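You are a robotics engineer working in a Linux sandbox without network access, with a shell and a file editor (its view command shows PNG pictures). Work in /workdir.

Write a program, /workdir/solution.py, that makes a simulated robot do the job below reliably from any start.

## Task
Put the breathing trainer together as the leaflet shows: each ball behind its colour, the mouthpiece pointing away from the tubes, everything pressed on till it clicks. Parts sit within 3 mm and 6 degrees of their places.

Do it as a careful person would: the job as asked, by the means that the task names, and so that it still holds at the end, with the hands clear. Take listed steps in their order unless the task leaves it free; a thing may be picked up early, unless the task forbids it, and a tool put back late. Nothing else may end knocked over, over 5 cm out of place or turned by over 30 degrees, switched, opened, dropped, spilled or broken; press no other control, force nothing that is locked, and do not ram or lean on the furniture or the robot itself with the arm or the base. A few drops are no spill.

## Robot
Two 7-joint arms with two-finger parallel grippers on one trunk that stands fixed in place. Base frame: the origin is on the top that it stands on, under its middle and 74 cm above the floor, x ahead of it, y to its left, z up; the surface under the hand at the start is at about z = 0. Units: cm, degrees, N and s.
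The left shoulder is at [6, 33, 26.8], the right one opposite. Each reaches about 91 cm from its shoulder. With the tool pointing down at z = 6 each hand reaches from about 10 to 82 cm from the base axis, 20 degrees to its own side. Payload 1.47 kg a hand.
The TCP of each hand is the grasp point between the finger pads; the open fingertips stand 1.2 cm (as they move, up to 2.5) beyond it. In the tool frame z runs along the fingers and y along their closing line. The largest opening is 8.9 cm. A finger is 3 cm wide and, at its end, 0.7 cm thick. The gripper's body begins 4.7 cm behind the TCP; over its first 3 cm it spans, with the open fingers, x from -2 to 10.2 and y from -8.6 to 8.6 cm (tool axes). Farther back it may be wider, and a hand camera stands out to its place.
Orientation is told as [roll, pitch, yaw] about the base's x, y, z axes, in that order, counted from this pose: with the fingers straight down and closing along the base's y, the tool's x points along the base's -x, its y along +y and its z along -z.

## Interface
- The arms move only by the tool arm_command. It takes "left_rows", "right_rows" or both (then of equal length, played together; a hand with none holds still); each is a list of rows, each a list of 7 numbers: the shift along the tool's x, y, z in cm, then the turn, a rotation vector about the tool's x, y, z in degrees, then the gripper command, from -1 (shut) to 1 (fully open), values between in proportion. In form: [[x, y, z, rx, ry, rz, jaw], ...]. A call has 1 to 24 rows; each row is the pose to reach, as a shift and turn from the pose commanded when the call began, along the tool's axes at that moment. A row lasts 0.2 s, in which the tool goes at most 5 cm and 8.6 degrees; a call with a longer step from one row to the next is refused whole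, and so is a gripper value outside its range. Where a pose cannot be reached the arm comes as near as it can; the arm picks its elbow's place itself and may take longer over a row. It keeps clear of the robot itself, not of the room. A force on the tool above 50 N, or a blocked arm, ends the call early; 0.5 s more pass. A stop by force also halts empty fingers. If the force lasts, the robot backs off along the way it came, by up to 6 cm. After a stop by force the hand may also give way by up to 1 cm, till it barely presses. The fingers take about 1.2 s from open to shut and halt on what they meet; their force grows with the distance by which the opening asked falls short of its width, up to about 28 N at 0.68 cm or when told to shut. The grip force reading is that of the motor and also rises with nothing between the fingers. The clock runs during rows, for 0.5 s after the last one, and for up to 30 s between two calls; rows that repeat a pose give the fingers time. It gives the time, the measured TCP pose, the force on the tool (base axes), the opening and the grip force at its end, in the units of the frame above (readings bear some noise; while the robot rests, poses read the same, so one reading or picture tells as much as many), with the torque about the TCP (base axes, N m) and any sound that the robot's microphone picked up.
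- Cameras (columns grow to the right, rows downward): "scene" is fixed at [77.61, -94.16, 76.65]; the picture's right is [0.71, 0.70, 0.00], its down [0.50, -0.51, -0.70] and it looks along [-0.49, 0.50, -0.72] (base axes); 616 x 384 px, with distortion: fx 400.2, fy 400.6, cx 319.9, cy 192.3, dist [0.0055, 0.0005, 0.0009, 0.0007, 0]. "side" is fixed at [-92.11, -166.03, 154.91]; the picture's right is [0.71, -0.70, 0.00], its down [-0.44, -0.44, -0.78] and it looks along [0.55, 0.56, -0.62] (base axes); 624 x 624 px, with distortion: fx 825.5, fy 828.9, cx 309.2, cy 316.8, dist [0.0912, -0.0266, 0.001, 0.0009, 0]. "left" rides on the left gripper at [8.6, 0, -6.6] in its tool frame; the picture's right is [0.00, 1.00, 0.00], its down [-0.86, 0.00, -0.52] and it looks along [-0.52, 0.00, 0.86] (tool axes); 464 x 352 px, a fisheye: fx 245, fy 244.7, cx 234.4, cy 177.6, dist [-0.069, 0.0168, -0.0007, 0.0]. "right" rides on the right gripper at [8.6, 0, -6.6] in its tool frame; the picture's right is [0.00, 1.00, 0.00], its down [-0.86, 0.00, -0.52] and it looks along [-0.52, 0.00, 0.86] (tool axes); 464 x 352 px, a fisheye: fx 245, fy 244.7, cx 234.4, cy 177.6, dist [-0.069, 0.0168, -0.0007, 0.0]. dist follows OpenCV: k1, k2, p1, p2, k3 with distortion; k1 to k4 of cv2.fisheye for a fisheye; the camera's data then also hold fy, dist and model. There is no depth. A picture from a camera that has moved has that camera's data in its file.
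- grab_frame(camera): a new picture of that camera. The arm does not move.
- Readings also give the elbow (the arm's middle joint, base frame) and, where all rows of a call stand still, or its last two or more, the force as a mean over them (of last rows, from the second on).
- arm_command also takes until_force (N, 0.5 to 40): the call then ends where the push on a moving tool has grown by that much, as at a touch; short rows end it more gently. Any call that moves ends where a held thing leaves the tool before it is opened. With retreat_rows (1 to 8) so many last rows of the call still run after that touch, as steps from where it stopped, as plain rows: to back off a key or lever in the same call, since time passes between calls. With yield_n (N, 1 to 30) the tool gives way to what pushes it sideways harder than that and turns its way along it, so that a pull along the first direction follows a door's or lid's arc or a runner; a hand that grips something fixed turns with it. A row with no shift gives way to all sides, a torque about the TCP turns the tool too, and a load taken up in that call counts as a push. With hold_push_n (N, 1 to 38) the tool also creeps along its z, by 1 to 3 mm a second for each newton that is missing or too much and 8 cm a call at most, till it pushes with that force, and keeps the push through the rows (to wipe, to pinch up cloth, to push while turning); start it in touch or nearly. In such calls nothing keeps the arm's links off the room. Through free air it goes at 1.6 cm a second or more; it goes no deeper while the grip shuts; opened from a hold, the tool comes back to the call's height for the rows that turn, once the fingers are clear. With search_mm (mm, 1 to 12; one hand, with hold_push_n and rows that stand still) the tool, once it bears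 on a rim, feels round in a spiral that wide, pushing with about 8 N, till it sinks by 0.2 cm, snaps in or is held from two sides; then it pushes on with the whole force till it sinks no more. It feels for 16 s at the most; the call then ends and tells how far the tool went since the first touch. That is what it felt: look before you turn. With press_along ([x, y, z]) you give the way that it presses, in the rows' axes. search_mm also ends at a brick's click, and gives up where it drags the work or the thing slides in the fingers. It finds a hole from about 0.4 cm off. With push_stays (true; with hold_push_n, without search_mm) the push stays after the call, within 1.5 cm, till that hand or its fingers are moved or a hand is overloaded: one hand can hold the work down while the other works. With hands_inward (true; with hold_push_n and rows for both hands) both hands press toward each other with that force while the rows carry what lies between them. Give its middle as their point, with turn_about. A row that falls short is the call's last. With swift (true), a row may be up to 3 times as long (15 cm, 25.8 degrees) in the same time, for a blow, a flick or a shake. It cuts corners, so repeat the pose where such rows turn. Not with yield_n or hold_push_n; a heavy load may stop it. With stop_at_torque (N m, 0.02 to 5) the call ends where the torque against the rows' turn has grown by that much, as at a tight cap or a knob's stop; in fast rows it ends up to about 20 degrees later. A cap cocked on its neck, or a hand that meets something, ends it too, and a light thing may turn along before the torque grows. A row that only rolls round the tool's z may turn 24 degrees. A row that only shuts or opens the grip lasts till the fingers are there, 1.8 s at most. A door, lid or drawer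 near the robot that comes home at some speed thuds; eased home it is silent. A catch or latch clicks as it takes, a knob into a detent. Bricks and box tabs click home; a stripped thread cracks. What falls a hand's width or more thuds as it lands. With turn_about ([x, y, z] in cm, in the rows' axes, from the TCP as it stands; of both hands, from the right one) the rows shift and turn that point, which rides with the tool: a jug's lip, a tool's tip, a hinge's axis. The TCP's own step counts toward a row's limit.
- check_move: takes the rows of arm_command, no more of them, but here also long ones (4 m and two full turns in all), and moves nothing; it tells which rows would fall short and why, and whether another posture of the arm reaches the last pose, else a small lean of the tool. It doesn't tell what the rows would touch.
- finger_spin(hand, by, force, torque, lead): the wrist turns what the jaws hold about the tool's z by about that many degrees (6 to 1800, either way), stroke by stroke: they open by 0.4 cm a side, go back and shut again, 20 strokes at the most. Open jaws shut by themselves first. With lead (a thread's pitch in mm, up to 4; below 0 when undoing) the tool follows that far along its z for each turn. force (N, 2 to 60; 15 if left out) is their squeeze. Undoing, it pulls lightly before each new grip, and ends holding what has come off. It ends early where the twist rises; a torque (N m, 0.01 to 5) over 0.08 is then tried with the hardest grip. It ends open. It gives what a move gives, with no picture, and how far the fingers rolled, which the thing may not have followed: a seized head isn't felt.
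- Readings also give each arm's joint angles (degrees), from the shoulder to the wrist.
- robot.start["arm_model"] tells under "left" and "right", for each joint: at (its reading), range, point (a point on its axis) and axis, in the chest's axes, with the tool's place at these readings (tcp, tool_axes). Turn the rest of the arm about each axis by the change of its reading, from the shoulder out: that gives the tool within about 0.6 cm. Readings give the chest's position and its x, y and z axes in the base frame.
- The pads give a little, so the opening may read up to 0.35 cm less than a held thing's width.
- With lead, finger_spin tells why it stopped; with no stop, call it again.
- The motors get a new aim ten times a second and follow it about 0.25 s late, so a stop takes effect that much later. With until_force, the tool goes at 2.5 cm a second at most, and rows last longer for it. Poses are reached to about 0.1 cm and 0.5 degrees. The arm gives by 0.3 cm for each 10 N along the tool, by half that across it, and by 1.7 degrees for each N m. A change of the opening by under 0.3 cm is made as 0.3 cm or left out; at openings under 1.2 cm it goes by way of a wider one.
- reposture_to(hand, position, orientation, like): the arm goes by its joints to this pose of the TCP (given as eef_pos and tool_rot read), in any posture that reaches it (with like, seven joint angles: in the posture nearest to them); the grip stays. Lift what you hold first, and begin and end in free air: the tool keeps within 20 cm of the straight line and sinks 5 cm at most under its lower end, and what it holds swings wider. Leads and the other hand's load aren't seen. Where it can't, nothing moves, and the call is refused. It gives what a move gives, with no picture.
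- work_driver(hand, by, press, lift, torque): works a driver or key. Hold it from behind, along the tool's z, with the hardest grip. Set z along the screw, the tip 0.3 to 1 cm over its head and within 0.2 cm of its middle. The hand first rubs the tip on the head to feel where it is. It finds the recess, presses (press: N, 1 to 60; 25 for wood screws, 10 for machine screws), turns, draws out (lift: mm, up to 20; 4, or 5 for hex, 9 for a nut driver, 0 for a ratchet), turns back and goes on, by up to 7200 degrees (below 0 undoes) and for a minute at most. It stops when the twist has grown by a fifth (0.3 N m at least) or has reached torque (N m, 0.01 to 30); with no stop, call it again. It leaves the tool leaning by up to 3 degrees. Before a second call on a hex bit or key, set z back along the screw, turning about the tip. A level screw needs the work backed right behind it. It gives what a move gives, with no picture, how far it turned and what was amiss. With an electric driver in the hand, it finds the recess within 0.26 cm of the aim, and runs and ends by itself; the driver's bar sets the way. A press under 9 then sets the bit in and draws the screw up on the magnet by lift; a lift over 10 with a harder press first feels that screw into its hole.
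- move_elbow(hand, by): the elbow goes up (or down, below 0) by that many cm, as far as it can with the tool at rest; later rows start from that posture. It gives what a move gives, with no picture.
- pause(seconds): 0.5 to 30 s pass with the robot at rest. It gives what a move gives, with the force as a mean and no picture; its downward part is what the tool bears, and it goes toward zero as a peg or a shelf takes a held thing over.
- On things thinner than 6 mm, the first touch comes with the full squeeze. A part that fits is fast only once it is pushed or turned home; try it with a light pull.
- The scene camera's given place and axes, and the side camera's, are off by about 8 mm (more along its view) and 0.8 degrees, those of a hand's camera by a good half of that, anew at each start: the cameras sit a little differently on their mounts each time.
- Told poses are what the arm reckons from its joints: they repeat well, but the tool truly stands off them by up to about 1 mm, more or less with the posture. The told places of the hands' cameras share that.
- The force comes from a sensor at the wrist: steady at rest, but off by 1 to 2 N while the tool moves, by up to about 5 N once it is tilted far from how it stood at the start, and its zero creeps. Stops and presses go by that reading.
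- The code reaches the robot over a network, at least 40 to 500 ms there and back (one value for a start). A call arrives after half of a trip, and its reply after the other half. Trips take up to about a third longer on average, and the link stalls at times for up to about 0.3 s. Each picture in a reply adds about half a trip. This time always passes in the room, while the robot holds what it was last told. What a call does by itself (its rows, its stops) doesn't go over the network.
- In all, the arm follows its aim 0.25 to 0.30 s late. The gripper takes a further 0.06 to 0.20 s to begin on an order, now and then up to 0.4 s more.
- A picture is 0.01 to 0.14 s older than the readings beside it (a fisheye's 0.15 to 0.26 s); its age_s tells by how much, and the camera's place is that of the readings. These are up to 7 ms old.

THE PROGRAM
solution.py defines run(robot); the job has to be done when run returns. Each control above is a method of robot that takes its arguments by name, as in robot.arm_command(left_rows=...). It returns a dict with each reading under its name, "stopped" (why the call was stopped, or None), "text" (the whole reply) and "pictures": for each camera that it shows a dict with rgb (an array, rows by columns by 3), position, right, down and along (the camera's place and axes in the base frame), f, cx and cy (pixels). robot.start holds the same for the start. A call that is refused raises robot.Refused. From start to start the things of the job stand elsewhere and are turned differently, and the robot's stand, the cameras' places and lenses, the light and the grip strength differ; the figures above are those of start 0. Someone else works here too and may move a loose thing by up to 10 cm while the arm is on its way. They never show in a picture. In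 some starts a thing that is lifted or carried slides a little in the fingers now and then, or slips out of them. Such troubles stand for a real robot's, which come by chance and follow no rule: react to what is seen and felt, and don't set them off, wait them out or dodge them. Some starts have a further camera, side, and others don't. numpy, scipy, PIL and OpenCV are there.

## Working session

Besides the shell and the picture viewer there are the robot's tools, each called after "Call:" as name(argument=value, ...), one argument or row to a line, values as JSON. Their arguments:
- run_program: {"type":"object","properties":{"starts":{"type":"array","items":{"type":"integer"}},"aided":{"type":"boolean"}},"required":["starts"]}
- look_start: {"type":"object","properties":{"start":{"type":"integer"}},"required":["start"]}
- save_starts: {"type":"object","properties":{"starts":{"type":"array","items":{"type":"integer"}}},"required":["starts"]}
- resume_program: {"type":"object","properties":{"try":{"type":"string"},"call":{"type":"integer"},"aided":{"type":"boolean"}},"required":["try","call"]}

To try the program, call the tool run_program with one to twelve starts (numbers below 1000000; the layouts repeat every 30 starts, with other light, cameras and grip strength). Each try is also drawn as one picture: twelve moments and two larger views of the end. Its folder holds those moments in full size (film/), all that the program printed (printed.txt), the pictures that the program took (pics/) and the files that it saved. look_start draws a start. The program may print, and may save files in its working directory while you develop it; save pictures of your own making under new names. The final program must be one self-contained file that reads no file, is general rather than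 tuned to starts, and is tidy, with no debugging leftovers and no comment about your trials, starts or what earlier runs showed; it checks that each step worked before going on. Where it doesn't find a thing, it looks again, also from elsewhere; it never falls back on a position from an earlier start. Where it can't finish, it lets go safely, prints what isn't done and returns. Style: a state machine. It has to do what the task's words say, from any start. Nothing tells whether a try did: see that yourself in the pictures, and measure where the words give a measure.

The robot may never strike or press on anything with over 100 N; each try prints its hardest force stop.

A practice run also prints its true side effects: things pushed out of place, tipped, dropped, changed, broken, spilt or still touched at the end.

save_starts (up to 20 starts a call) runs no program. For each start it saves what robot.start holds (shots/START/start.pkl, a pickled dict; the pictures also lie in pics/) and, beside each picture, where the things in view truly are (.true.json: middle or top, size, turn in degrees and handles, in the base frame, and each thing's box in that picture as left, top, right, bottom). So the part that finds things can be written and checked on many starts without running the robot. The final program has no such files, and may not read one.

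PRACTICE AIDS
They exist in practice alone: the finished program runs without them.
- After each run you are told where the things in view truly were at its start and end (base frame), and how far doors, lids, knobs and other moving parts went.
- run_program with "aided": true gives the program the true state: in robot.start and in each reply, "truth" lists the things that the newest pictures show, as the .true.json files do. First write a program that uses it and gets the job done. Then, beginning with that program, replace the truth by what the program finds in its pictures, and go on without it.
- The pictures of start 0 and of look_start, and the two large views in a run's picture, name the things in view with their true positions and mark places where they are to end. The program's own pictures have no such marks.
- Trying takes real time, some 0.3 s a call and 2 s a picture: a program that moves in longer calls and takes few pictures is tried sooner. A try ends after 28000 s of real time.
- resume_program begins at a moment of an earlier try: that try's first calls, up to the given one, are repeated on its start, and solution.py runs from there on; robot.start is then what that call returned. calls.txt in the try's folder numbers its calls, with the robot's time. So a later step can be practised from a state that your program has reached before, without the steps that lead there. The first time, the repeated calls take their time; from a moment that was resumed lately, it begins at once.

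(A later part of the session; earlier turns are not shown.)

Call:
run_program(
  starts=[31,68,62,69,101],
  aided=true,
)

```text
start 31: the program ran to its end; ended at 817 s after 429 calls; force stops 0; side effects: none; picture: runs/037_start31/film.png
truly, at the start (base frame, cm): trainer base middle [15.2, -50.3, 6.9], turned -56.0 degrees; red ball middle [26.8, -30.6, 1.7], turned 151.0 degrees; yellow ball middle [32.6, -20.1, 1.7], turned 151.0 degrees; green ball middle [29.7, -25.4, 1.7], turned 151.0 degrees; clear tube middle [39.6, -24.0, 6.4], turned 151.0 degrees; clear tube middle [36.7, -29.3, 6.4], turned 151.0 degrees; clear tube middle [33.8, -34.5, 6.4], turned 151.0 degrees; trainer cover middle [33.4, -53.0, 0.9], turned 72.0 degrees; air filter middle [19.8, -63.8, 1.9], turned 168.0 degrees; mouthpiece middle [33.2, -72.8, 1.6], turned -99.0 degrees; red lead middle [38.4, -1.3, 0.2]; blue lead middle [38.5, -10.3, 0.2]; lead chart middle [59.1, 16.0, 8.9], turned -90.0 degrees; filter holder middle [27.0, -64.0, 0.5], turned -90.0 degrees; red plug middle [23.7, -3.6, 0.6], turned -90.0 degrees; red plug middle [23.7, 1.0, 0.6], turned -90.0 degrees
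truly, at the end (base frame, cm): trainer base middle [8.3, -50.8, 6.9], turned -57.0 degrees; red ball middle [26.8, -30.6, 1.7], turned 151.0 degrees; yellow ball middle [32.6, -20.1, 1.7], turned 151.0 degrees; green ball middle [29.7, -25.4, 1.7], turned 151.0 degrees; clear tube middle [7.7, -45.4, 7.4], turned 18.0 degrees; clear tube middle [18.1, -56.3, 1.4], turned 163.0 degrees; clear tube middle [9.7, -48.7, 7.4], turned -120.0 degrees; trainer cover middle [33.4, -53.0, 0.9], turned 72.0 degrees; air filter middle [20.2, -65.9, 1.8], turned 176.0 degrees; mouthpiece middle [33.2, -72.8, 1.6], turned -99.0 degrees; filter holder middle [27.0, -64.0, 0.5], turned -90.0 degrees; peg drainer middle [33.2, -27.3, 1.0], turned -119.0 degrees; blue plug middle [23.7, -12.6, 0.6], turned -90.0 degrees
study_base: the base is not where it was
pick: the part slipped out of the fingers
carry: the part slipped out of the fingers
square_up: the tube is not in its seat
square_up: the tube is not in its seat
push_home: the tube did not click home
push_home: the tube did not click home
push_home: the tube did not click home
push_home: the tube did not click home
push_home: the tube did not click home
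push_home: the tube did not click home
push_home: the tube did not click home
push_home: the tube did not click home
push_home: the tube did not click home
push_home: the tube did not click home
push_home: the tube did not click home
push_home: the tube did not click home
Not done: tube behind the yellow dot, tube behind the green dot, red ball, yellow ball, green ball, cover, filter, mouthpiece

start 68: the program ran to its end; ended at 1155 s after 695 calls; force stops 0; side effects: none; picture: runs/037_start68/film.png
truly, at the start (base frame, cm): trainer base middle [23.1, -46.0, 6.9], turned -63.0 degrees; red ball middle [26.9, -26.8, 1.7], turned 171.0 degrees; yellow ball middle [28.8, -15.0, 1.7], turned 171.0 degrees; green ball middle [27.9, -20.9, 1.7], turned 171.0 degrees; clear tube middle [36.7, -16.3, 6.4], turned 171.0 degrees; clear tube middle [35.8, -22.2, 6.4], turned 171.0 degrees; clear tube middle [34.8, -28.1, 6.4], turned 171.0 degrees; trainer cover middle [38.7, -56.2, 0.9], turned -81.0 degrees; air filter middle [17.5, -65.2, 1.9], turned -111.0 degrees; mouthpiece middle [24.5, -70.4, 1.2], turned -117.0 degrees; blue lead middle [38.5, -5.3, 0.2]; red lead middle [38.4, 3.7, 0.2]; peg drainer middle [31.8, -21.6, 1.0], turned -99.0 degrees; blue plug middle [23.7, -7.6, 0.6], turned -90.0 degrees; blue plug middle [23.7, -3.0, 0.6], turned -90.0 degrees; red plug middle [23.7, 1.4, 0.6], turned -90.0 degrees
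truly, at the end (base frame, cm): trainer base middle [21.0, -44.9, 6.9], turned 120.0 degrees; red ball middle [21.4, -50.4, 2.7], turned -2.0 degrees; yellow ball middle [19.6, -47.2, 2.7], turned 82.0 degrees; green ball middle [17.6, -43.8, 2.7], turned -173.0 degrees; clear tube middle [19.5, -47.1, 7.4], turned -75.0 degrees; clear tube middle [21.4, -50.4, 7.4], turned 90.0 degrees; clear tube middle [17.6, -43.8, 7.4], turned 86.0 degrees; trainer cover middle [19.0, -46.2, 13.4], turned 120.0 degrees; air filter middle [21.2, -39.3, 3.5], turned 87.0 degrees; mouthpiece middle [22.1, -38.7, 6.0], turned 121.0 degrees; filter holder middle [27.0, -59.0, 0.5], turned -90.0 degrees; peg drainer middle [31.8, -21.6, 1.0], turned -99.0 degrees; leaflet middle [55.2, -50.9, 13.3], turned -86.0 degrees; blue plug middle [23.7, -7.6, 0.6], turned -90.0 degrees; blue plug middle [23.7, -3.0, 0.6], turned -90.0 degrees; blue lead middle [38.5, -5.3, 0.2]
pick: the part slipped out of the fingers
pick: the tube is not where it was
pick: the tube is not where it was
pick: the part slipped out of the fingers
pick: the part slipped out of the fingers
pick: the part slipped out of the fingers
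All steps are made.

start 62: the program ran to its end; ended at 702 s after 353 calls; force stops 0; side effects: none; picture: runs/037_start62/film.png
truly, at the start (base frame, cm): trainer base middle [16.8, -8.2, 6.9], turned 12.0 degrees; red ball middle [21.9, 7.5, 1.7], turned -149.0 degrees; yellow ball middle [15.7, 17.8, 1.7], turned -149.0 degrees; green ball middle [18.8, 12.6, 1.7], turned -149.0 degrees; clear tube middle [22.6, 21.9, 6.4], turned -149.0 degrees; clear tube middle [25.7, 16.7, 6.4], turned -149.0 degrees; clear tube middle [28.8, 11.6, 6.4], turned -149.0 degrees; trainer cover middle [28.5, -25.0, 0.9], turned 89.0 degrees; air filter middle [2.2, -15.9, 1.9], turned 179.0 degrees; mouthpiece middle [16.4, -20.8, 1.2], turned 8.0 degrees; leaflet middle [49.9, -15.1, 13.3], turned -91.0 degrees; blue lead middle [33.5, 34.7, 0.2]; filter holder middle [22.0, -19.0, 0.5], turned -90.0 degrees; peg drainer middle [22.2, 14.7, 1.0], turned -59.0 degrees; red lead middle [33.4, 43.7, 0.2]; blue plug middle [18.7, 32.4, 0.6], turned -90.0 degrees
truly, at the end (base frame, cm): trainer base middle [16.9, -8.1, 6.9], turned 11.0 degrees; red ball middle [21.9, 7.5, 1.7], turned -149.0 degrees; yellow ball middle [15.7, 17.7, 1.7], turned -149.0 degrees; green ball middle [18.8, 12.6, 1.7], turned -149.0 degrees; clear tube middle [15.3, -6.0, 7.4], turned 116.0 degrees; clear tube middle [11.6, -6.7, 7.4], turned -79.0 degrees; clear tube middle [52.3, 13.9, 1.4], turned -14.0 degrees; trainer cover middle [28.5, -25.0, 0.9], turned 89.0 degrees; air filter middle [2.2, -15.9, 1.9], turned 179.0 degrees; mouthpiece middle [16.4, -20.8, 1.2], turned 8.0 degrees; filter holder middle [22.0, -19.0, 0.5], turned -90.0 degrees; leaflet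 middle [49.9, -15.1, 13.3], turned -91.0 degrees
pick: the part slipped out of the fingers
pick: the tube is not where it was
choose: the tube is not where it was
pick: the tube is not where it was
pick: the tube is not where it was
find: the tube is nowhere to be seen
pick: the tube is not where it was
pick: the tube is not where it was
pick: the tube is not where it was
choose: the tube is not where it was
pick: the tube is not where it was
find: the tube is nowhere to be seen
Not done: tube behind the green dot, red ball, yellow ball, green ball, cover, filter, mouthpiece

start 69: the program ran to its end; ended at 1268 s after 652 calls; force stops 0; side effects: none; picture: runs/037_start69/film.png
truly, at the start (base frame, cm): trainer base middle [22.6, -32.0, 6.9], turned 85.0 degrees; red ball middle [16.5, -17.9, 1.7], turned -159.0 degrees; yellow ball middle [12.2, -6.7, 1.7], turned -159.0 degrees; green ball middle [14.7, -15.4, 1.7], turned -11.0 degrees; clear tube middle [19.7, -3.8, 6.4], turned -159.0 degrees; clear tube middle [21.8, -9.4, 6.4], turned -159.0 degrees; clear tube middle [24.0, -15.0, 6.4], turned -159.0 degrees; trainer cover middle [36.3, -60.5, 0.9], turned -17.0 degrees; air filter middle [33.0, -28.7, 1.9], turned 46.0 degrees; mouthpiece middle [20.1, -60.1, 1.6], turned -52.0 degrees; leaflet middle [53.1, -25.3, 13.3], turned -95.0 degrees; blue lead middle [33.5, 4.7, 0.2]; peg drainer middle [18.1, -10.9, 1.0], turned -69.0 degrees; blue plug middle [18.7, 2.4, 0.6], turned -90.0 degrees; red lead middle [33.4, 13.7, 0.2]; filter holder middle [22.0, -49.0, 0.5], turned -90.0 degrees
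truly, at the end (base frame, cm): trainer base middle [22.9, -31.9, 6.9], turned 85.0 degrees; red ball middle [20.1, -36.6, 2.7], turned 75.0 degrees; yellow ball middle [20.5, -32.8, 2.7], turned -127.0 degrees; green ball middle [20.9, -29.1, 2.7], turned -2.0 degrees; clear tube middle [20.4, -32.8, 7.4], turned 160.0 degrees; clear tube middle [20.1, -36.6, 7.4], turned 99.0 degrees; clear tube middle [20.8, -29.0, 7.4], turned -74.0 degrees; trainer cover middle [20.5, -31.7, 13.4], turned 85.0 degrees; air filter middle [26.3, -27.4, 3.5], turned 134.0 degrees; mouthpiece middle [27.4, -27.5, 6.0], turned 85.0 degrees; filter holder middle [22.0, -49.0, 0.5], turned -90.0 degrees; peg drainer middle [18.8, -11.2, 1.0], turned -68.0 degrees; leaflet middle [53.1, -25.3, 13.3], turned -95.0 degrees; blue plug middle [18.7, 2.4, 0.6], turned -90.0 degrees; blue lead middle [33.5, 4.7, 0.2]; blue plug middle [18.7, 7.0, 0.6], turned -90.0 degrees
pick: the part slipped out of the fingers
pick: the tube is not where it was
pick: the part slipped out of the fingers
pick: the part slipped out of the fingers
pick: the part slipped out of the fingers
All steps are made.

start 101: the program ran to its end; ended at 1203 s after 702 calls; force stops 0; side effects: none; picture: runs/037_start101/film.png
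truly, at the start (base frame, cm): trainer base middle [26.7, -46.2, 6.9], turned -6.0 degrees; red ball middle [18.6, -33.6, 1.7], turned -172.0 degrees; yellow ball middle [17.0, -21.7, 1.7], turned -172.0 degrees; green ball middle [17.8, -27.6, 1.7], turned -172.0 degrees; clear tube middle [24.9, -20.6, 6.4], turned -172.0 degrees; clear tube middle [25.7, -26.6, 6.4], turned -172.0 degrees; clear tube middle [26.5, -32.5, 6.4], turned -172.0 degrees; trainer cover middle [40.5, -73.6, 0.9], turned 104.0 degrees; air filter middle [12.1, -54.1, 1.9], turned 40.0 degrees; mouthpiece middle [26.3, -72.4, 1.2], turned 36.0 degrees; red lead middle [38.4, -1.3, 0.2]; blue lead middle [38.4, -10.3, 0.2]; lead chart middle [59.1, 16.0, 8.9], turned -90.0 degrees; red plug middle [23.7, -3.6, 0.6], turned -90.0 degrees; blue plug middle [23.7, -8.0, 0.6], turned -90.0 degrees; red plug middle [23.7, 1.0, 0.6], turned -90.0 degrees
truly, at the end (base frame, cm): trainer base middle [26.9, -46.3, 6.9], turned -6.0 degrees; red ball middle [22.4, -43.4, 2.7], turned -79.0 degrees; yellow ball middle [26.2, -43.8, 2.7], turned 61.0 degrees; green ball middle [30.0, -44.2, 2.7], turned 156.0 degrees; clear tube middle [26.1, -43.8, 7.4], turned 173.0 degrees; clear tube middle [22.3, -43.4, 7.4], turned 158.0 degrees; clear tube middle [29.9, -44.2, 7.4], turned 9.0 degrees; trainer cover middle [27.2, -43.9, 13.4], turned -6.0 degrees; air filter middle [31.4, -49.8, 3.5], turned 42.0 degrees; mouthpiece middle [31.3, -50.9, 6.0], turned -8.0 degrees; filter holder middle [27.0, -64.0, 0.5], turned -90.0 degrees; leaflet middle [58.4, -46.6, 13.3], turned -90.0 degrees; peg drainer middle [21.7, -27.3, 1.0], turned -82.0 degrees; blue plug middle [23.7, -12.6, 0.6], turned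 -90.0 degrees
pick: the part slipped out of the fingers
pick: the part slipped out of the fingers
pick: the part slipped out of the fingers
pick: the filter is not where it was
pick: the part slipped out of the fingers
All steps are made.
```

```bash
cd /workdir && python3 dev/sum.py 037 330; sed -n '/DROP tube/,$p' runs/037_start31/log.txt | cut -c1-175 | grep -v "^RECOVER\|^CHOOSE\|track base" | sed -n '24,80p'
```

```text
037_start101 F | tub DROP | tub t0.13 P-0.02* | tub t0.03 P-0.05* F V | tub> | tub> | tub t0.53 t0.06 P-0.03* P15.54 P15.55 P15.53 | red | yel | gre | cov DROP F | cov t0.64 t0.62 t0.20 P0.22 P0.07* | fil DROP F V | fil> | fil> !!filter is not where it was@487 F V | fil> SLID | fil> | fil t0.18 P0.06* V | mou> DROP F V | mou> | mou t0.92 t0.
037_start31 !!base is not where it was@36 F F | tub DROP | tub | tub t0.10 P0.03* F V | tub> SLID | tub t-0.04 P-0.04 P-0.04 !!tube is not in its seat@242 SLID t0.57 t0.44 t-0.11 P-0.10 P-0.13 SLID !!tube is not in its seat@275 SLID t-0.05 P-0.03 P-0.07 P-0.06 P15.57 !!tube did not click home@318 P15.57 !!tube did not click home@328 P15.55 
037_start62 F | tub DROP | tub t0.73 t0.58 t0.13 P0.04* | tub t0.10 P0.00* F | tub !!tube is not where it was@151 F V !!tube is not where it was@186 F | tub !!tube is not where it was@202 F | tub !!tube is not where it was@219 F !!tube is nowhere to be seen@237 F | tub !!tube is not where it was@248 F | tub !!tube is not where it was@258 F 
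037_start68 F | tub DROP | tub t0.13 P0.01* | tub t0.13 P0.01* F | tub !!tube is not where it was@160 F | tub !!tube is not where it was@173 F V | bas> | tub> | tub t0.08 P-0.02* P15.61 P15.56 P15.58 | red | yel | gre | cov DROP F | cov t0.21 P0.13* | fil DROP F V | fil> SLID SLID | fil> | fil> SLID | fil t0.20 P0.09* V | mou> DROP F V | mo
037_start69 F | tub DROP | tub t0.10 P-0.00* | tub t0.59 t0.01 P-0.08* F | tub !!tube is not where it was@140 F V | tub> | tub t0.49 t0.60 t0.02 P-0.08* P15.69 P15.68 P15.54 | red | yel SLID | gre | cov DROP F | cov t0.12 P-0.03* | fil DROP F V | fil> | fil t0.16 P0.07* | mou DROP F V | mou> | mou> | mou t0.61 SLID P-0.17* END
CARRY call 144 t 251.3 cpu 44
   hold same 0.88 err [0.17 -0.10 -0.16] tilt 0.1/0 n 146
ALIGN call 149 t 257.3 cpu 44
   hold same 0.98 err [0.05 -0.06 -0.04] tilt 0.3/0 n 151
   hold same 0.98 err [0.08 -0.08 -0.11] tilt 0.2/0 n 154
FEEL call 154 t None cpu 44
   bear 0 short [-0.05 -0.03 0.10] cop [-0.16 -0.84] F [-0.9, 1.3, 8.9]  n 160
PRESS_ON call 160 t 273.7 cpu 44
   sink True [0.25 13.10] short [-0.08 -0.06 0.03] F [-1.2, 2.3, 3.0] ['heard: snap'] n 161
FIND call 163 t 279.0 cpu 44
   spot tube 2 views [1.00 1.00 1.00 1.00 1.00]  []
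   spot tube 2 views [1.00 1.00 1.00 1.00 1.00]  ['err [0.28 0.03 -0.29] tilt 74.0/109']
VERIFY call 175 t None cpu 47
   spot tube 3 views [0.44 0.43 0.40 0.35 0.33]  ['err [-0.12 0.22 -1.10] tilt 83.9/109']
   study tube True 3 views [0.71 0.68 0.66 0.56 0.55]  err [0.10 0.05 -0.29] tilt 71.6/109
   plan ('tube', False, 'lean 40>31 cost 7.7', '[28.70 -39.36 1.00]', '[27.00 -45.00 0.00]')
PICK call 184 t None cpu 70
   track tube True 0.63/128 err [-0.09 -0.07 -0.29] tilt 71.6/109
   track tube True 0.47/133 0.70/269 0.47/261 err [-0.09 -0.08 -0.29] tilt 71.2/109
   closed 2.72 27.7 [0.5, -0.3, 0.3]
   hold0 0.24/49 0.14 bias [0.00 0.00 0.00 0.00 0.00 0.00] err [0.23 0.04 0.17] tilt 71.3/108
CARRY call 197 t 358.0 cpu 71
   hold same 0.08 err [0.28 0.03 0.15] tilt 71.3/108 n 199
SET_DOWN call 201 t 363.5 cpu 71
   hold (1, 0.02) 0.67/48 saw [-0.11 -0.00 -0.36 -0.00 -0.69 0.00] SLID [-0.11 -0.00 -0.36 -0.00 -0.69 0.00] gap 2.72 err [0.09 0.10 -0.05] tilt 0.9/179 n 203
   hold same 0.77 err [0.13 0.12 -0.09] tilt 0.2/179 n 206
   plan ('tube', True, 'lean 11>11 cost 1.1', '[27.00 -45.00 0.00]', '[9.74 -48.87 1.65]')
PICK call 210 t 380.1 cpu 78
   track tube True 0.76/34 at [27.18 -44.79 5.75]
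   track tube True 0.87/52 0.84/86 0.84/86 at [27.14 -44.76 5.75]
   closed 2.76 28.0 [0.0, -0.3, 0.8]
   hold0 0.90/63 0.91 bias [-0.06 -0.02 -0.08 -0.46 0.15 0.09] err [0.15 -0.17 0.00] tilt 0.1/179
CARRY call 223 t 409.9 cpu 79
   hold same 0.96 err [0.17 -0.14 -0.00] tilt 0.1/179 n 225
ALIGN call 226 t 413.0 cpu 79
   hold same 0.91 err [0.09 -0.11 -0.02] tilt 0.1/179 n 228
   hold same 0.96 err [0.20 -0.14 0.03] tilt 0.1/179 n 231
FEEL call 231 t None cpu 79
   bear 0 short [0.04 0.00 -0.04] cop [1.26 -0.41] F [-1.5, 2.1, 8.4]  n 236
PRESS_ON call 236 t 428.6 cpu 79
   sink True [0.15 13.60] short [0.13 -0.35 -0.04] F [-0.2, 0.1, 0.9] [] n 237
SQUARE_UP call 237 t 431.5 cpu 79
   hold same 0.62 err [0.24 -0.14 0.01] tilt 0.4/178 n 239
   off_seat [-0.18 -0.35 -0.04 -0.30 0.10 -0.20]
PRESS_ON call 239 t None cpu 79
   sink True [0.15 24.50] short [0.16 -0.58 -0.04] F [0.1, -0.4, 1.2] [] n 240
SQUARE_UP call 240 t 436.5 cpu 79
   hold same 0.40 err [0.38 -0.14 0.06] tilt 0.6/176 n 242
   off_seat [-0.19 -0.58 -0.01 -0.60 0.20 -0.39]
   !! Trouble the tube is not in its seat | call 242 tool [9.98 -49.28 12.37] gap 2.76 None None
CARRY call 243 t 440.3 cpu 79
   hold (1, 0.38) 0.93/60 saw [0.06 0.00 -0.01 -0.01 -4.16 -0.03] SLID [0.06 0.00 -0.01 -0.01 -4.16 -0.03] gap 2.76 err [0.07 -0.04 0.06] tilt 3.8/176 n 245
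ALIGN call 246 t 443.3 cpu 79
   hold same 0.93 err [-0.01 -0.12 0.01] tilt 0.1/179 n 248
   hold same 0.93 err [0.02 -0.05 0.07] tilt 0.5/180 n 251
FEEL call 251 t None cpu 80
   bear 0 short [0.06 -0.03 0.57] cop [-0.37 -0.79] F [-0.9, 2.4, 7.9]  n 254
```

```bash
cd /workdir; ls; wc -l src/*.py; ls runs | tail -8; cat src/h_job.py
```

```text
dev
dump.py
dump.txt
pics
runs
shots
solution.py
src
src_v25
src_v28
src_v34
src_v36
start0
  142 src/a_geometry.py
  128 src/b_body.py
  155 src/c_arm.py
  353 src/d_vision.py
  123 src/e_parts.py
  326 src/f_scene.py
  402 src/g_plan.py
  477 src/h_job.py
 2106 total
036_start56
036_start57
036_start68
037_start101
037_start31
037_start62
037_start68
037_start69
# ---------------------------------------------------------------- the job

SURVEY_SPOTS = ((26, -74), (33, -56), (24, -38), (33, -20), (24, -2), (30, 12))
EXTRA_FORCES = (5, 8, 13)
PROBES_A_TRY = 5
MOST_TRIES = 4
MOST_SETBACKS = 14


class State(Enum):
    PREPARE = auto()
    SURVEY = auto()
    STUDY_BASE = auto()
    CHOOSE = auto()
    FIND = auto()
    VERIFY = auto()
    NUDGE = auto()
    PICK = auto()
    CARRY = auto()
    ALIGN = auto()
    DROP_IN = auto()
    FEEL = auto()
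    SQUARE_UP = auto()
    PRESS_ON = auto()
    SET_DOWN = auto()
    CHECK = auto()
    PUSH_HOME = auto()
    REFASTEN = auto()
    RECOVER = auto()
    INSPECT = auto()
    GIVE_UP = auto()
    DONE = auto()


def outward(point):
    """The heading at which the camera stands beyond a point, seen from the arm's foot."""
    return bearing(np.subtract(point[:2], SHOULDER[:2]))


def dot_colours(base, views):
    """The colours of the base's three dots, in the order of the sockets."""
    dots = apply(base.pose, [(*dot, DOT_TOP) for dot in DOTS])
    strength = {colour: sum(read(view.channel(colour), view.pixels(dots)).clip(0) for view in views)
                for colour in COLOURS}
    return max(permutations(COLOURS), key=lambda order: sum(strength[colour][i] for i, colour in enumerate(order)))


class Job:
    """The state machine. Each state is a method that returns the next state."""

    def __init__(self, robot):
        self.robot, self.arm, self.lens, self.scene = robot, Arm(robot), Lens(robot.start), Scene()
        self.survey_views = []
        self.steps = []
        self.plan = None
        self.hold = None
        self.place = None
        self.sought = None
        self.searches = {}
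        self.doubted = None
        self.maybe_in_seat = False
        self.setbacks = 0
        self.failed = []
        self.tries = 0
        self.presses = 0

    def run(self):
        state = State.PREPARE
        while state is not State.DONE:
            try:
                state = getattr(self, state.name.lower())()
            except (Trouble, self.robot.Refused) as trouble:
                print(f"{state.name.lower()}: {trouble}")
                self.setbacks += 1
                state = State.RECOVER if self.setbacks <= MOST_SETBACKS else State.GIVE_UP

    # ---- helpers

    @property
    def step(self):
        return self.steps[len(self.scene.seated)]

    @property
    def base(self):
        return self.scene.of_kind(BASE)[0]

    def wanted(self, kind):
        """How many things of a kind should be lying about."""
        left = sum(step.kind is kind for step in self.steps[len(self.scene.seated):])
        held = bool(self.hold) and self.plan.thing.kind is kind
        return (1 if kind is BASE or kind is TRAY else left) - held

    def hand(self):
        gap = round(self.arm.gap, 1)
        return laden(gap, self.hold.kind, self.hold.pose) if self.hold else hand_balls(gap)

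    def way_obstacles(self):
        low = self.hold and carry_height(self.hold.kind) < TALLEST
        return Obstacles(self.scene.solids()) if low else self.scene.overhead()

    def swing_to(self, joints):
        travel(self.arm, joints, self.hand(), self.way_obstacles())

    def rise(self):
        """Goes straight up till the hand and its load are over everything."""
        rise = max(rise_for(self.arm.tool, self.hand(), carry_height(self.hold.kind) if self.hold else TALLEST),
                   rise_for(self.arm.tool, hand_balls(round(self.arm.gap, 1)), TALLEST))
        if rise > 0.3:
            self.arm.reach(shifted(self.arm.tool, UP * rise), within=1.0)

    def look(self, in_doubt=False):
        """Takes a picture, and with it measures how a held part sits."""
        view = View(self.arm.picture(), self.lens, self.arm.gap)
        if self.hold:
            self.hold.update(view, self.scene.blockers(), in_doubt)
            view.blockers += bodies_at(view.tool @ self.hold.pose, self.hold.kind.shape)
        return view

    def look_at(self, point, headings, distance, slant):
        """The views of a point from about each of the headings, as far as the arm can get there."""
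        views = []
        for heading in headings:
            for joints in view_postures(point, heading, distance, slant, self.hand(), self.way_obstacles())[:15:5]:
                with suppress(NoWay):
                    self.swing_to(joints)
                    views.append(self.look())
                    break
        return views

    def look_over_table(self):
        spots = SURVEY_SPOTS if self.arm.tool[1, 3] < SHOULDER[1] else SURVEY_SPOTS[::-1]
        return [view for spot in spots for view in self.look_at(np.r_[spot, 0], [outward(spot) / 2], 42, 0)]

    def search(self, places):
        """Ever wider looks for something that may be at one of some places, as (views, area) pairs."""
        for headings, place in product(np.array([(-50, 50), (140, -140)]), places):
            yield self.look_at(np.r_[place[:2], 4], outward(place) + headings, 27, 22), around(place, 16)
        yield self.look_over_table(), TABLE_AREA
        cells = self.scene.grid.points()[10::22, 10::22][ndimage.maximum_filter(self.scene.bare, 9)[10::22, 10::22]]
        for cell in sorted(cells[cells[:, 0] < 50], key=lambda cell: norm(cell - (places or cells)[0])):
            yield self.look_at(cell + 4 * UP, [outward(cell)], 28, 15), around(cell, 13)

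    def miss(self, thing):
        """Forgets a thing that is not where it was, and has it looked for."""
        self.scene.forget(thing)
        raise Trouble(f"the {thing.kind.name} is not where it was")

    def follow(self, thing, views):
        """Measures a thing anew; the last of the views must show it."""
        if not self.scene.track(thing, views):
            self.miss(thing)

    def aim(self):
        """The tool pose that brings the held part to its place."""
        return (self.base.pose if self.plan.to_seat else np.eye(4)) @ self.place @ inv(self.hold.pose)

    def height(self):
        """How far the held part is above its place."""
        return self.arm.tool[2, 3] - self.aim()[2, 3]

    def let_go(self):
        self.arm.ease_off()
        width, self.hold = self.hold.grip.width, None
        self.arm.open_to(width + RELEASE)
        self.rise()

    def push_on(self, step):
        """Presses with the shut fingertips on the part in a step's seat; False if they did not meet it."""
        kind, self.arm.clicked = step.kind, False
        visit = plan_push(kind, self.base.pose @ step.seat, Obstacles(self.scene.solids()))
        if not visit:
            return False
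        place = inv(self.base.pose) @ visit.tool
        self.arm.open_to(0)
        self.swing_to(visit.hover)
        self.follow(self.base, [self.look()])
        self.arm.reach(shifted(self.base.pose @ place, UP * kind.entry), TOUCH)
        met = self.arm.sink(kind.entry + 1.0, kind.force + EXTRA_FORCES[-1])
        self.rise()
        return met

    def step_done(self):
        self.scene.last_seen.pop(self.step.kind.name, None)
        self.scene.seated.append(self.step)
        self.maybe_in_seat, self.setbacks, self.failed = False, 0, []
        return State.CHOOSE

    # ---- states

    def prepare(self):
        self.arm.rise_and_park_left()
        return State.SURVEY

    def survey(self):
        views = self.survey_views = self.look_over_table()
        self.lens.cast = colour_cast(views)
        self.scene.map_table(views)
        self.scene.update(views, TABLE_AREA, [(BASE, 1)])
        return State.CHOOSE

    def study_base(self):
        """Looks at the base from all round, to learn the dots' colours and how the camera sits."""
        base, views = self.base, []
        for heading, distance, slant in ((-170, 24, 20), (-90, 24, 20), (0, 24, 20), (-90, 38, 0)):
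            views += self.look_at(base.centre, [bearing(base.pose[:3, 0]) + heading], distance, slant)
        fit = fit_shape(BASE.shape, base.pose, views, ON_FLOOR, spans=(32, 24, 16, 12, 8, 4, 3, 2), calibrate=True)
        if not believable(BASE, fit, 1.45):
            self.lens.offset = np.eye(4)
            self.miss(base)
        base.pose = fit.pose
        self.steps = leaflet_steps(dot_colours(base, views))
        kinds = [TRAY, COVER, FILTER, MOUTHPIECE, *BALLS.values()]
        self.scene.update(self.survey_views, TABLE_AREA, [(kind, 1) for kind in kinds])
        return State.CHOOSE

    def choose(self):
        if self.setbacks > MOST_SETBACKS:
            return State.GIVE_UP
        if not self.scene.of_kind(BASE) and not (self.hold and self.plan.thing.kind is BASE):
            self.sought = BASE
            return State.FIND
        if not self.steps:
            return State.STUDY_BASE
        if self.hold:
            return State.CARRY
        if self.maybe_in_seat:
            return State.CHECK
        if self.arm.popped:
            return State.REFASTEN
        if len(self.scene.seated) == len(self.steps):
            return State.INSPECT
        things = self.scene.of_kind(self.step.kind)
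        if not things:
            self.sought = self.step.kind
            return State.FIND
        things.sort(key=lambda thing: apart(thing.pose, self.base.pose))
        for thing in things:
            self.plan = (thing.is_sure or thing.is_upright) and plan_next(self.scene, thing, self.steps, self.failed)
            if not (thing.is_sure or self.plan and self.plan.to_seat):
                self.doubted = thing
                return State.VERIFY
            if self.plan:
                return State.NUDGE if self.plan.route.grip is SHUT else State.PICK
        self.miss(things[0])

    def find(self):
        """Goes on with the search for a kind of thing; it is begun afresh after each pick."""
        name = self.sought.name
        kinds = [BASE, TRAY, COVER, FILTER, MOUTHPIECE, *BALLS.values(), TUBE] if self.steps else [BASE]
        places = [self.scene.last_seen[name]] if name in self.scene.last_seen else []
        if TRAY_TOP in self.sought.rests[0].floors:
            places += [tray.centre for tray in self.scene.of_kind(TRAY)]
        for views, area in self.searches.setdefault(name, self.search(places)):
            self.scene.update(views, area, [(kind, self.wanted(kind)) for kind in kinds])
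            if self.scene.of_kind(self.sought):
                return State.CHOOSE
        self.searches.clear()
        self.scene.mirages.clear()
        self.setbacks += MOST_SETBACKS // 3
        raise Trouble(f"the {name} is nowhere to be seen")

    def verify(self):
        """Has a close look at a thing before anything is moved for its sake."""
        thing = self.doubted
        views = self.look_at(thing.centre, outward(thing.centre) + np.array([-100, 0, 100]), 20, 22)
        if not self.scene.study(thing, views):
            self.miss(thing)
        return State.CHOOSE

    def nudge(self):
        """Pushes a part along the table, out of a place where the fingers cannot take it."""
        thing, route = self.plan.thing, self.plan.route
        self.arm.open_to(0)
        self.swing_to(route.pick.hover)
        self.follow(thing, [self.look()])
        self.arm.land(route.pick.tool)
        self.arm.glide(route.place.tool, TOUCH)
        self.arm.glide(shifted(self.arm.tool, unit(route.pick.tool[:3, 3] - route.place.tool[:3, 3]) / 2), TOUCH)
        thing.pose, thing.is_sure, self.doubted = route.place.part, False, thing
        self.setbacks += 1
        self.rise()
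        return State.VERIFY

    def pick(self):
        thing, route = self.plan.thing, self.plan.route
        hold = inv(route.pick.tool) @ route.pick.part
        self.failed.append(route.pick.tool)
        self.arm.open_to(route.grip.width + OPENING)
        self.swing_to(route.pick.hover)
        views = [self.look()]
        self.follow(thing, views)
        if apart(thing.pose @ inv(hold), route.pick.tool) > 0.8:
            raise Trouble(f"the {thing.kind.name} has shifted")
        top = skin(put(thing.pose, route.kind.solids))[:, 2].max()
        tool = thing.pose @ inv(hold)
        self.arm.reach(shifted(tool, UP * rise_for(tool, self.hand(), top - 0.5)), TOUCH)
        self.follow(thing, views + [self.look()])
        self.arm.land(thing.pose @ inv(hold))
        self.arm.close_on(route.grip.width)
        self.failed.pop()
        hold = inv(self.arm.tool) @ thing.pose
        hold = shifted(hold, apply(hold, route.grip.point) * (0, -1, 0))
        self.hold, self.tries = Hold(route, hold, self.look(), self.scene.blockers(thing)), 0
        self.scene.take(thing)
        self.searches.clear()
        self.rise()
        return State.CARRY

    def carry(self):
        self.look(in_doubt=self.tries > 0)
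        self.tries += 1
        hold, route, visit = self.hold, self.plan.route, None
        goal = self.base.pose @ self.step.release if self.plan.to_seat else route.place.part
        if self.tries <= MOST_TRIES and not self.arm.popped:
            obstacles = Obstacles(self.scene.solids())
            visit = plan_place(hold.kind, hold.grip, hold.pose, goal, obstacles, SLACK, self.failed)
        if not visit:
            self.plan = self.plan._replace(to_seat=False)
            back = route.pick._replace(part=route.pick.tool @ hold.pose)
            visit = self.tries <= MOST_TRIES + 2 and plan_parking(self.scene, hold, self.arm.tool[:3, 3]) or back
        self.failed.append(visit.tool)
        self.place = inv(self.base.pose) @ visit.part if self.plan.to_seat else visit.part
        self.swing_to(visit.hover)
        return State.ALIGN if self.plan.to_seat else State.SET_DOWN

    def align(self):
        kind, hovering = self.step.kind, self.aim()
        views = [self.look()]
        self.follow(self.base, views)
        if norm(step_between(hovering, self.aim()) * (1, 1, 1, 0.15, 0.15, 0.15)) > 1.2:
            raise Trouble(f"the base or the {kind.name} has shifted")
        self.arm.reach(shifted(self.aim(), UP * (kind.entry + 1.4)), TOUCH)
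        self.follow(self.base, views + [self.look()])
        return State.FEEL if kind.force else State.DROP_IN

    def drop_in(self):
        self.arm.land(self.aim())
        self.follow(self.base, [self.look()])
        if apart(self.arm.tool, self.aim()) > 0.6:
            raise Trouble(f"the {self.hold.kind.name} is not over its tube")
        self.maybe_in_seat = True
        self.let_go()
        return State.CHECK

    def feel(self):
        """Lowers the part at one spot after another till it enters its seat."""
        kind, probes = self.step.kind, []
        self.arm.clicked, self.presses, rim = False, 0, kind.entry
        for _ in range(PROBES_A_TRY * self.tries):
            tip = self.hold.pose[:3, 3]
            over = shifted(self.aim(), np.r_[next_probe(probes), rim + (0.4 if probes else 0.75)])
            self.arm.reach(over, TOUCH, within=0.08, tip=tip)
            bearing_point = self.arm.bear_down(self.height() + 0.5, tip)
            if self.height() < -0.7:
                raise Trouble(f"the {kind.name} met nothing at its seat")
            if self.arm.popped:
                raise Trouble("a part has come loose")
            if self.arm.clicked or self.height() < rim - ENTERED:
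                return State.SQUARE_UP if self.hold.grip.rolls and not self.arm.clicked else State.PRESS_ON
            place = apply(self.arm.tool, tip) - apply(self.aim(), tip)
            probes.append(Probe(place[:2], place[2], bearing_point * kind.hint))
            rim = max(rim, place[2])
            self.arm.glide(shifted(self.arm.tool, UP * (rim + 0.7 - self.height())))
            self.look()
        raise Trouble(f"the {kind.name} did not find its seat")

    def square_up(self):
        """Turns an entered part about its foot till it stands straight and points the right way."""
        kind = self.step.kind
        for _ in range(4):
            self.arm.ease_off()
            self.follow(self.base, [self.look()])
            part = self.arm.tool @ self.hold.pose
            miss = step_between(self.base.pose @ self.place, part)
            entered = norm(miss[:2]) < 0.5 and miss[2] < kind.entry - ENTERED / 2 and norm(miss[3:5]) < 8
            if self.arm.clicked or entered and norm(miss[3:]) < 2:
                return State.PRESS_ON
            if not entered:
                raise Trouble(f"the {kind.name} is not in its seat")
            self.arm.glide(part @ pose(turn=rot_vector(-miss[3:])) @ inv(self.hold.pose))
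        raise Trouble(f"the {kind.name} does not stand straight")

    def press_on(self):
        """Presses, harder each time, till the part clicks."""
        if not self.arm.clicked and self.presses < len(EXTRA_FORCES):
            force = self.step.kind.force + EXTRA_FORCES[self.presses]
            self.presses += 1
            self.arm.sink(max(self.height(), 0) + 0.15, force - max(self.arm.force[2], 0))
            if not self.arm.clicked:
                return State.SQUARE_UP
        self.maybe_in_seat = True
        self.let_go()
        return self.step_done() if self.arm.clicked else State.CHECK

    def set_down(self):
        thing = self.plan.thing
        self.look()
        self.arm.reach(shifted(self.aim(), UP * 2), TOUCH)
        self.look()
        if self.arm.glide(shifted(self.aim(), UP * 0.7), TOUCH) and not self.arm.sink(2.0, 2.5):
            raise Trouble(f"the {thing.kind.name} did not come to rest")
        thing.pose = self.place
        self.scene.add(thing)
        self.setbacks += 1
        self.failed.pop()
        self.let_go()
        return State.CHOOSE

    def check(self):
        """Looks whether a part that has left the hand without a click is in its seat."""
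        step = self.step
        for heading in (-90, -120):
            centre = apply(self.base.pose @ step.seat, step.kind.shape[0].centre)
            views = self.look_at(centre, [bearing(self.base.pose[:3, 0]) + heading], 22, 40)
            self.follow(self.base, views)
            if self.scene.shows_in_seat(step, views):
                return State.PUSH_HOME if step.kind.force else self.step_done()
        self.maybe_in_seat = False
        self.scene.last_seen.setdefault(step.kind.name, centre)
        return State.CHOOSE

    def push_home(self):
        """Presses on a part that stands in its seat."""
        self.maybe_in_seat = self.push_on(self.step)
        if not self.arm.clicked:
            raise Trouble(f"the {self.step.kind.name} did not click home")
        return self.step_done()

    def refasten(self):
        """Presses once more on each seated part that can be got at, since one of them has come loose."""
        for step in self.scene.seated:
            if step.kind.force:
                self.push_on(step)
        self.arm.popped = False
        return State.CHOOSE

    def recover(self):
        if self.hold and not self.arm.held_width:
            self.scene.last_seen[self.plan.thing.kind.name] = apply(self.arm.tool, self.hold.pose[:3, 3])
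            self.hold, self.maybe_in_seat = None, self.plan.to_seat
        if not self.hold and self.arm.jaw == -1 and self.arm.gap > 0.5:
            self.arm.open_to(self.arm.gap + RELEASE)
        try:
            self.rise()
        except Trouble:
            self.arm.glide(shifted(self.arm.tool, rot_z(outward(self.arm.tool[:3, 3])) @ ALONG_X), TOUCH)
            raise
        return State.CHOOSE if self.survey_views else State.PREPARE

    def inspect(self):
        """Looks the whole trainer over."""
        views = self.look_at(self.base.centre + 5 * UP, bearing(self.base.pose[:3, 0]) + np.array([-130, -50]), 24, 35)
        self.follow(self.base, views)
        doubtful = ", ".join(step.name for step in self.steps if not self.scene.shows_in_seat(step, views))
        print("All steps are made." + f" The last look could not confirm: {doubtful}." * bool(doubtful))
        return State.DONE

    def give_up(self):
        """Puts down what is held, takes the hand clear and tells what is left."""
        with suppress(Trouble, self.robot.Refused):
            visit = self.hold and self.arm.held_width and plan_parking(self.scene, self.hold, self.arm.tool[:3, 3])
            if visit:
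                self.rise()
                self.swing_to(visit.hover)
        with suppress(Trouble, self.robot.Refused):
            if self.hold and self.arm.held_width:
                self.arm.glide(shifted(self.arm.tool, -UP * self.arm.tool[2, 3]), touch=3)
        with suppress(Trouble, self.robot.Refused):
            self.hold = None
            self.arm.open_to(self.arm.gap + RELEASE)
            self.rise()
        print("Not done:", ", ".join(step.name for step in self.steps[len(self.scene.seated):]) or "everything")
        return State.DONE


def run(robot):
    Job(robot).run()
```

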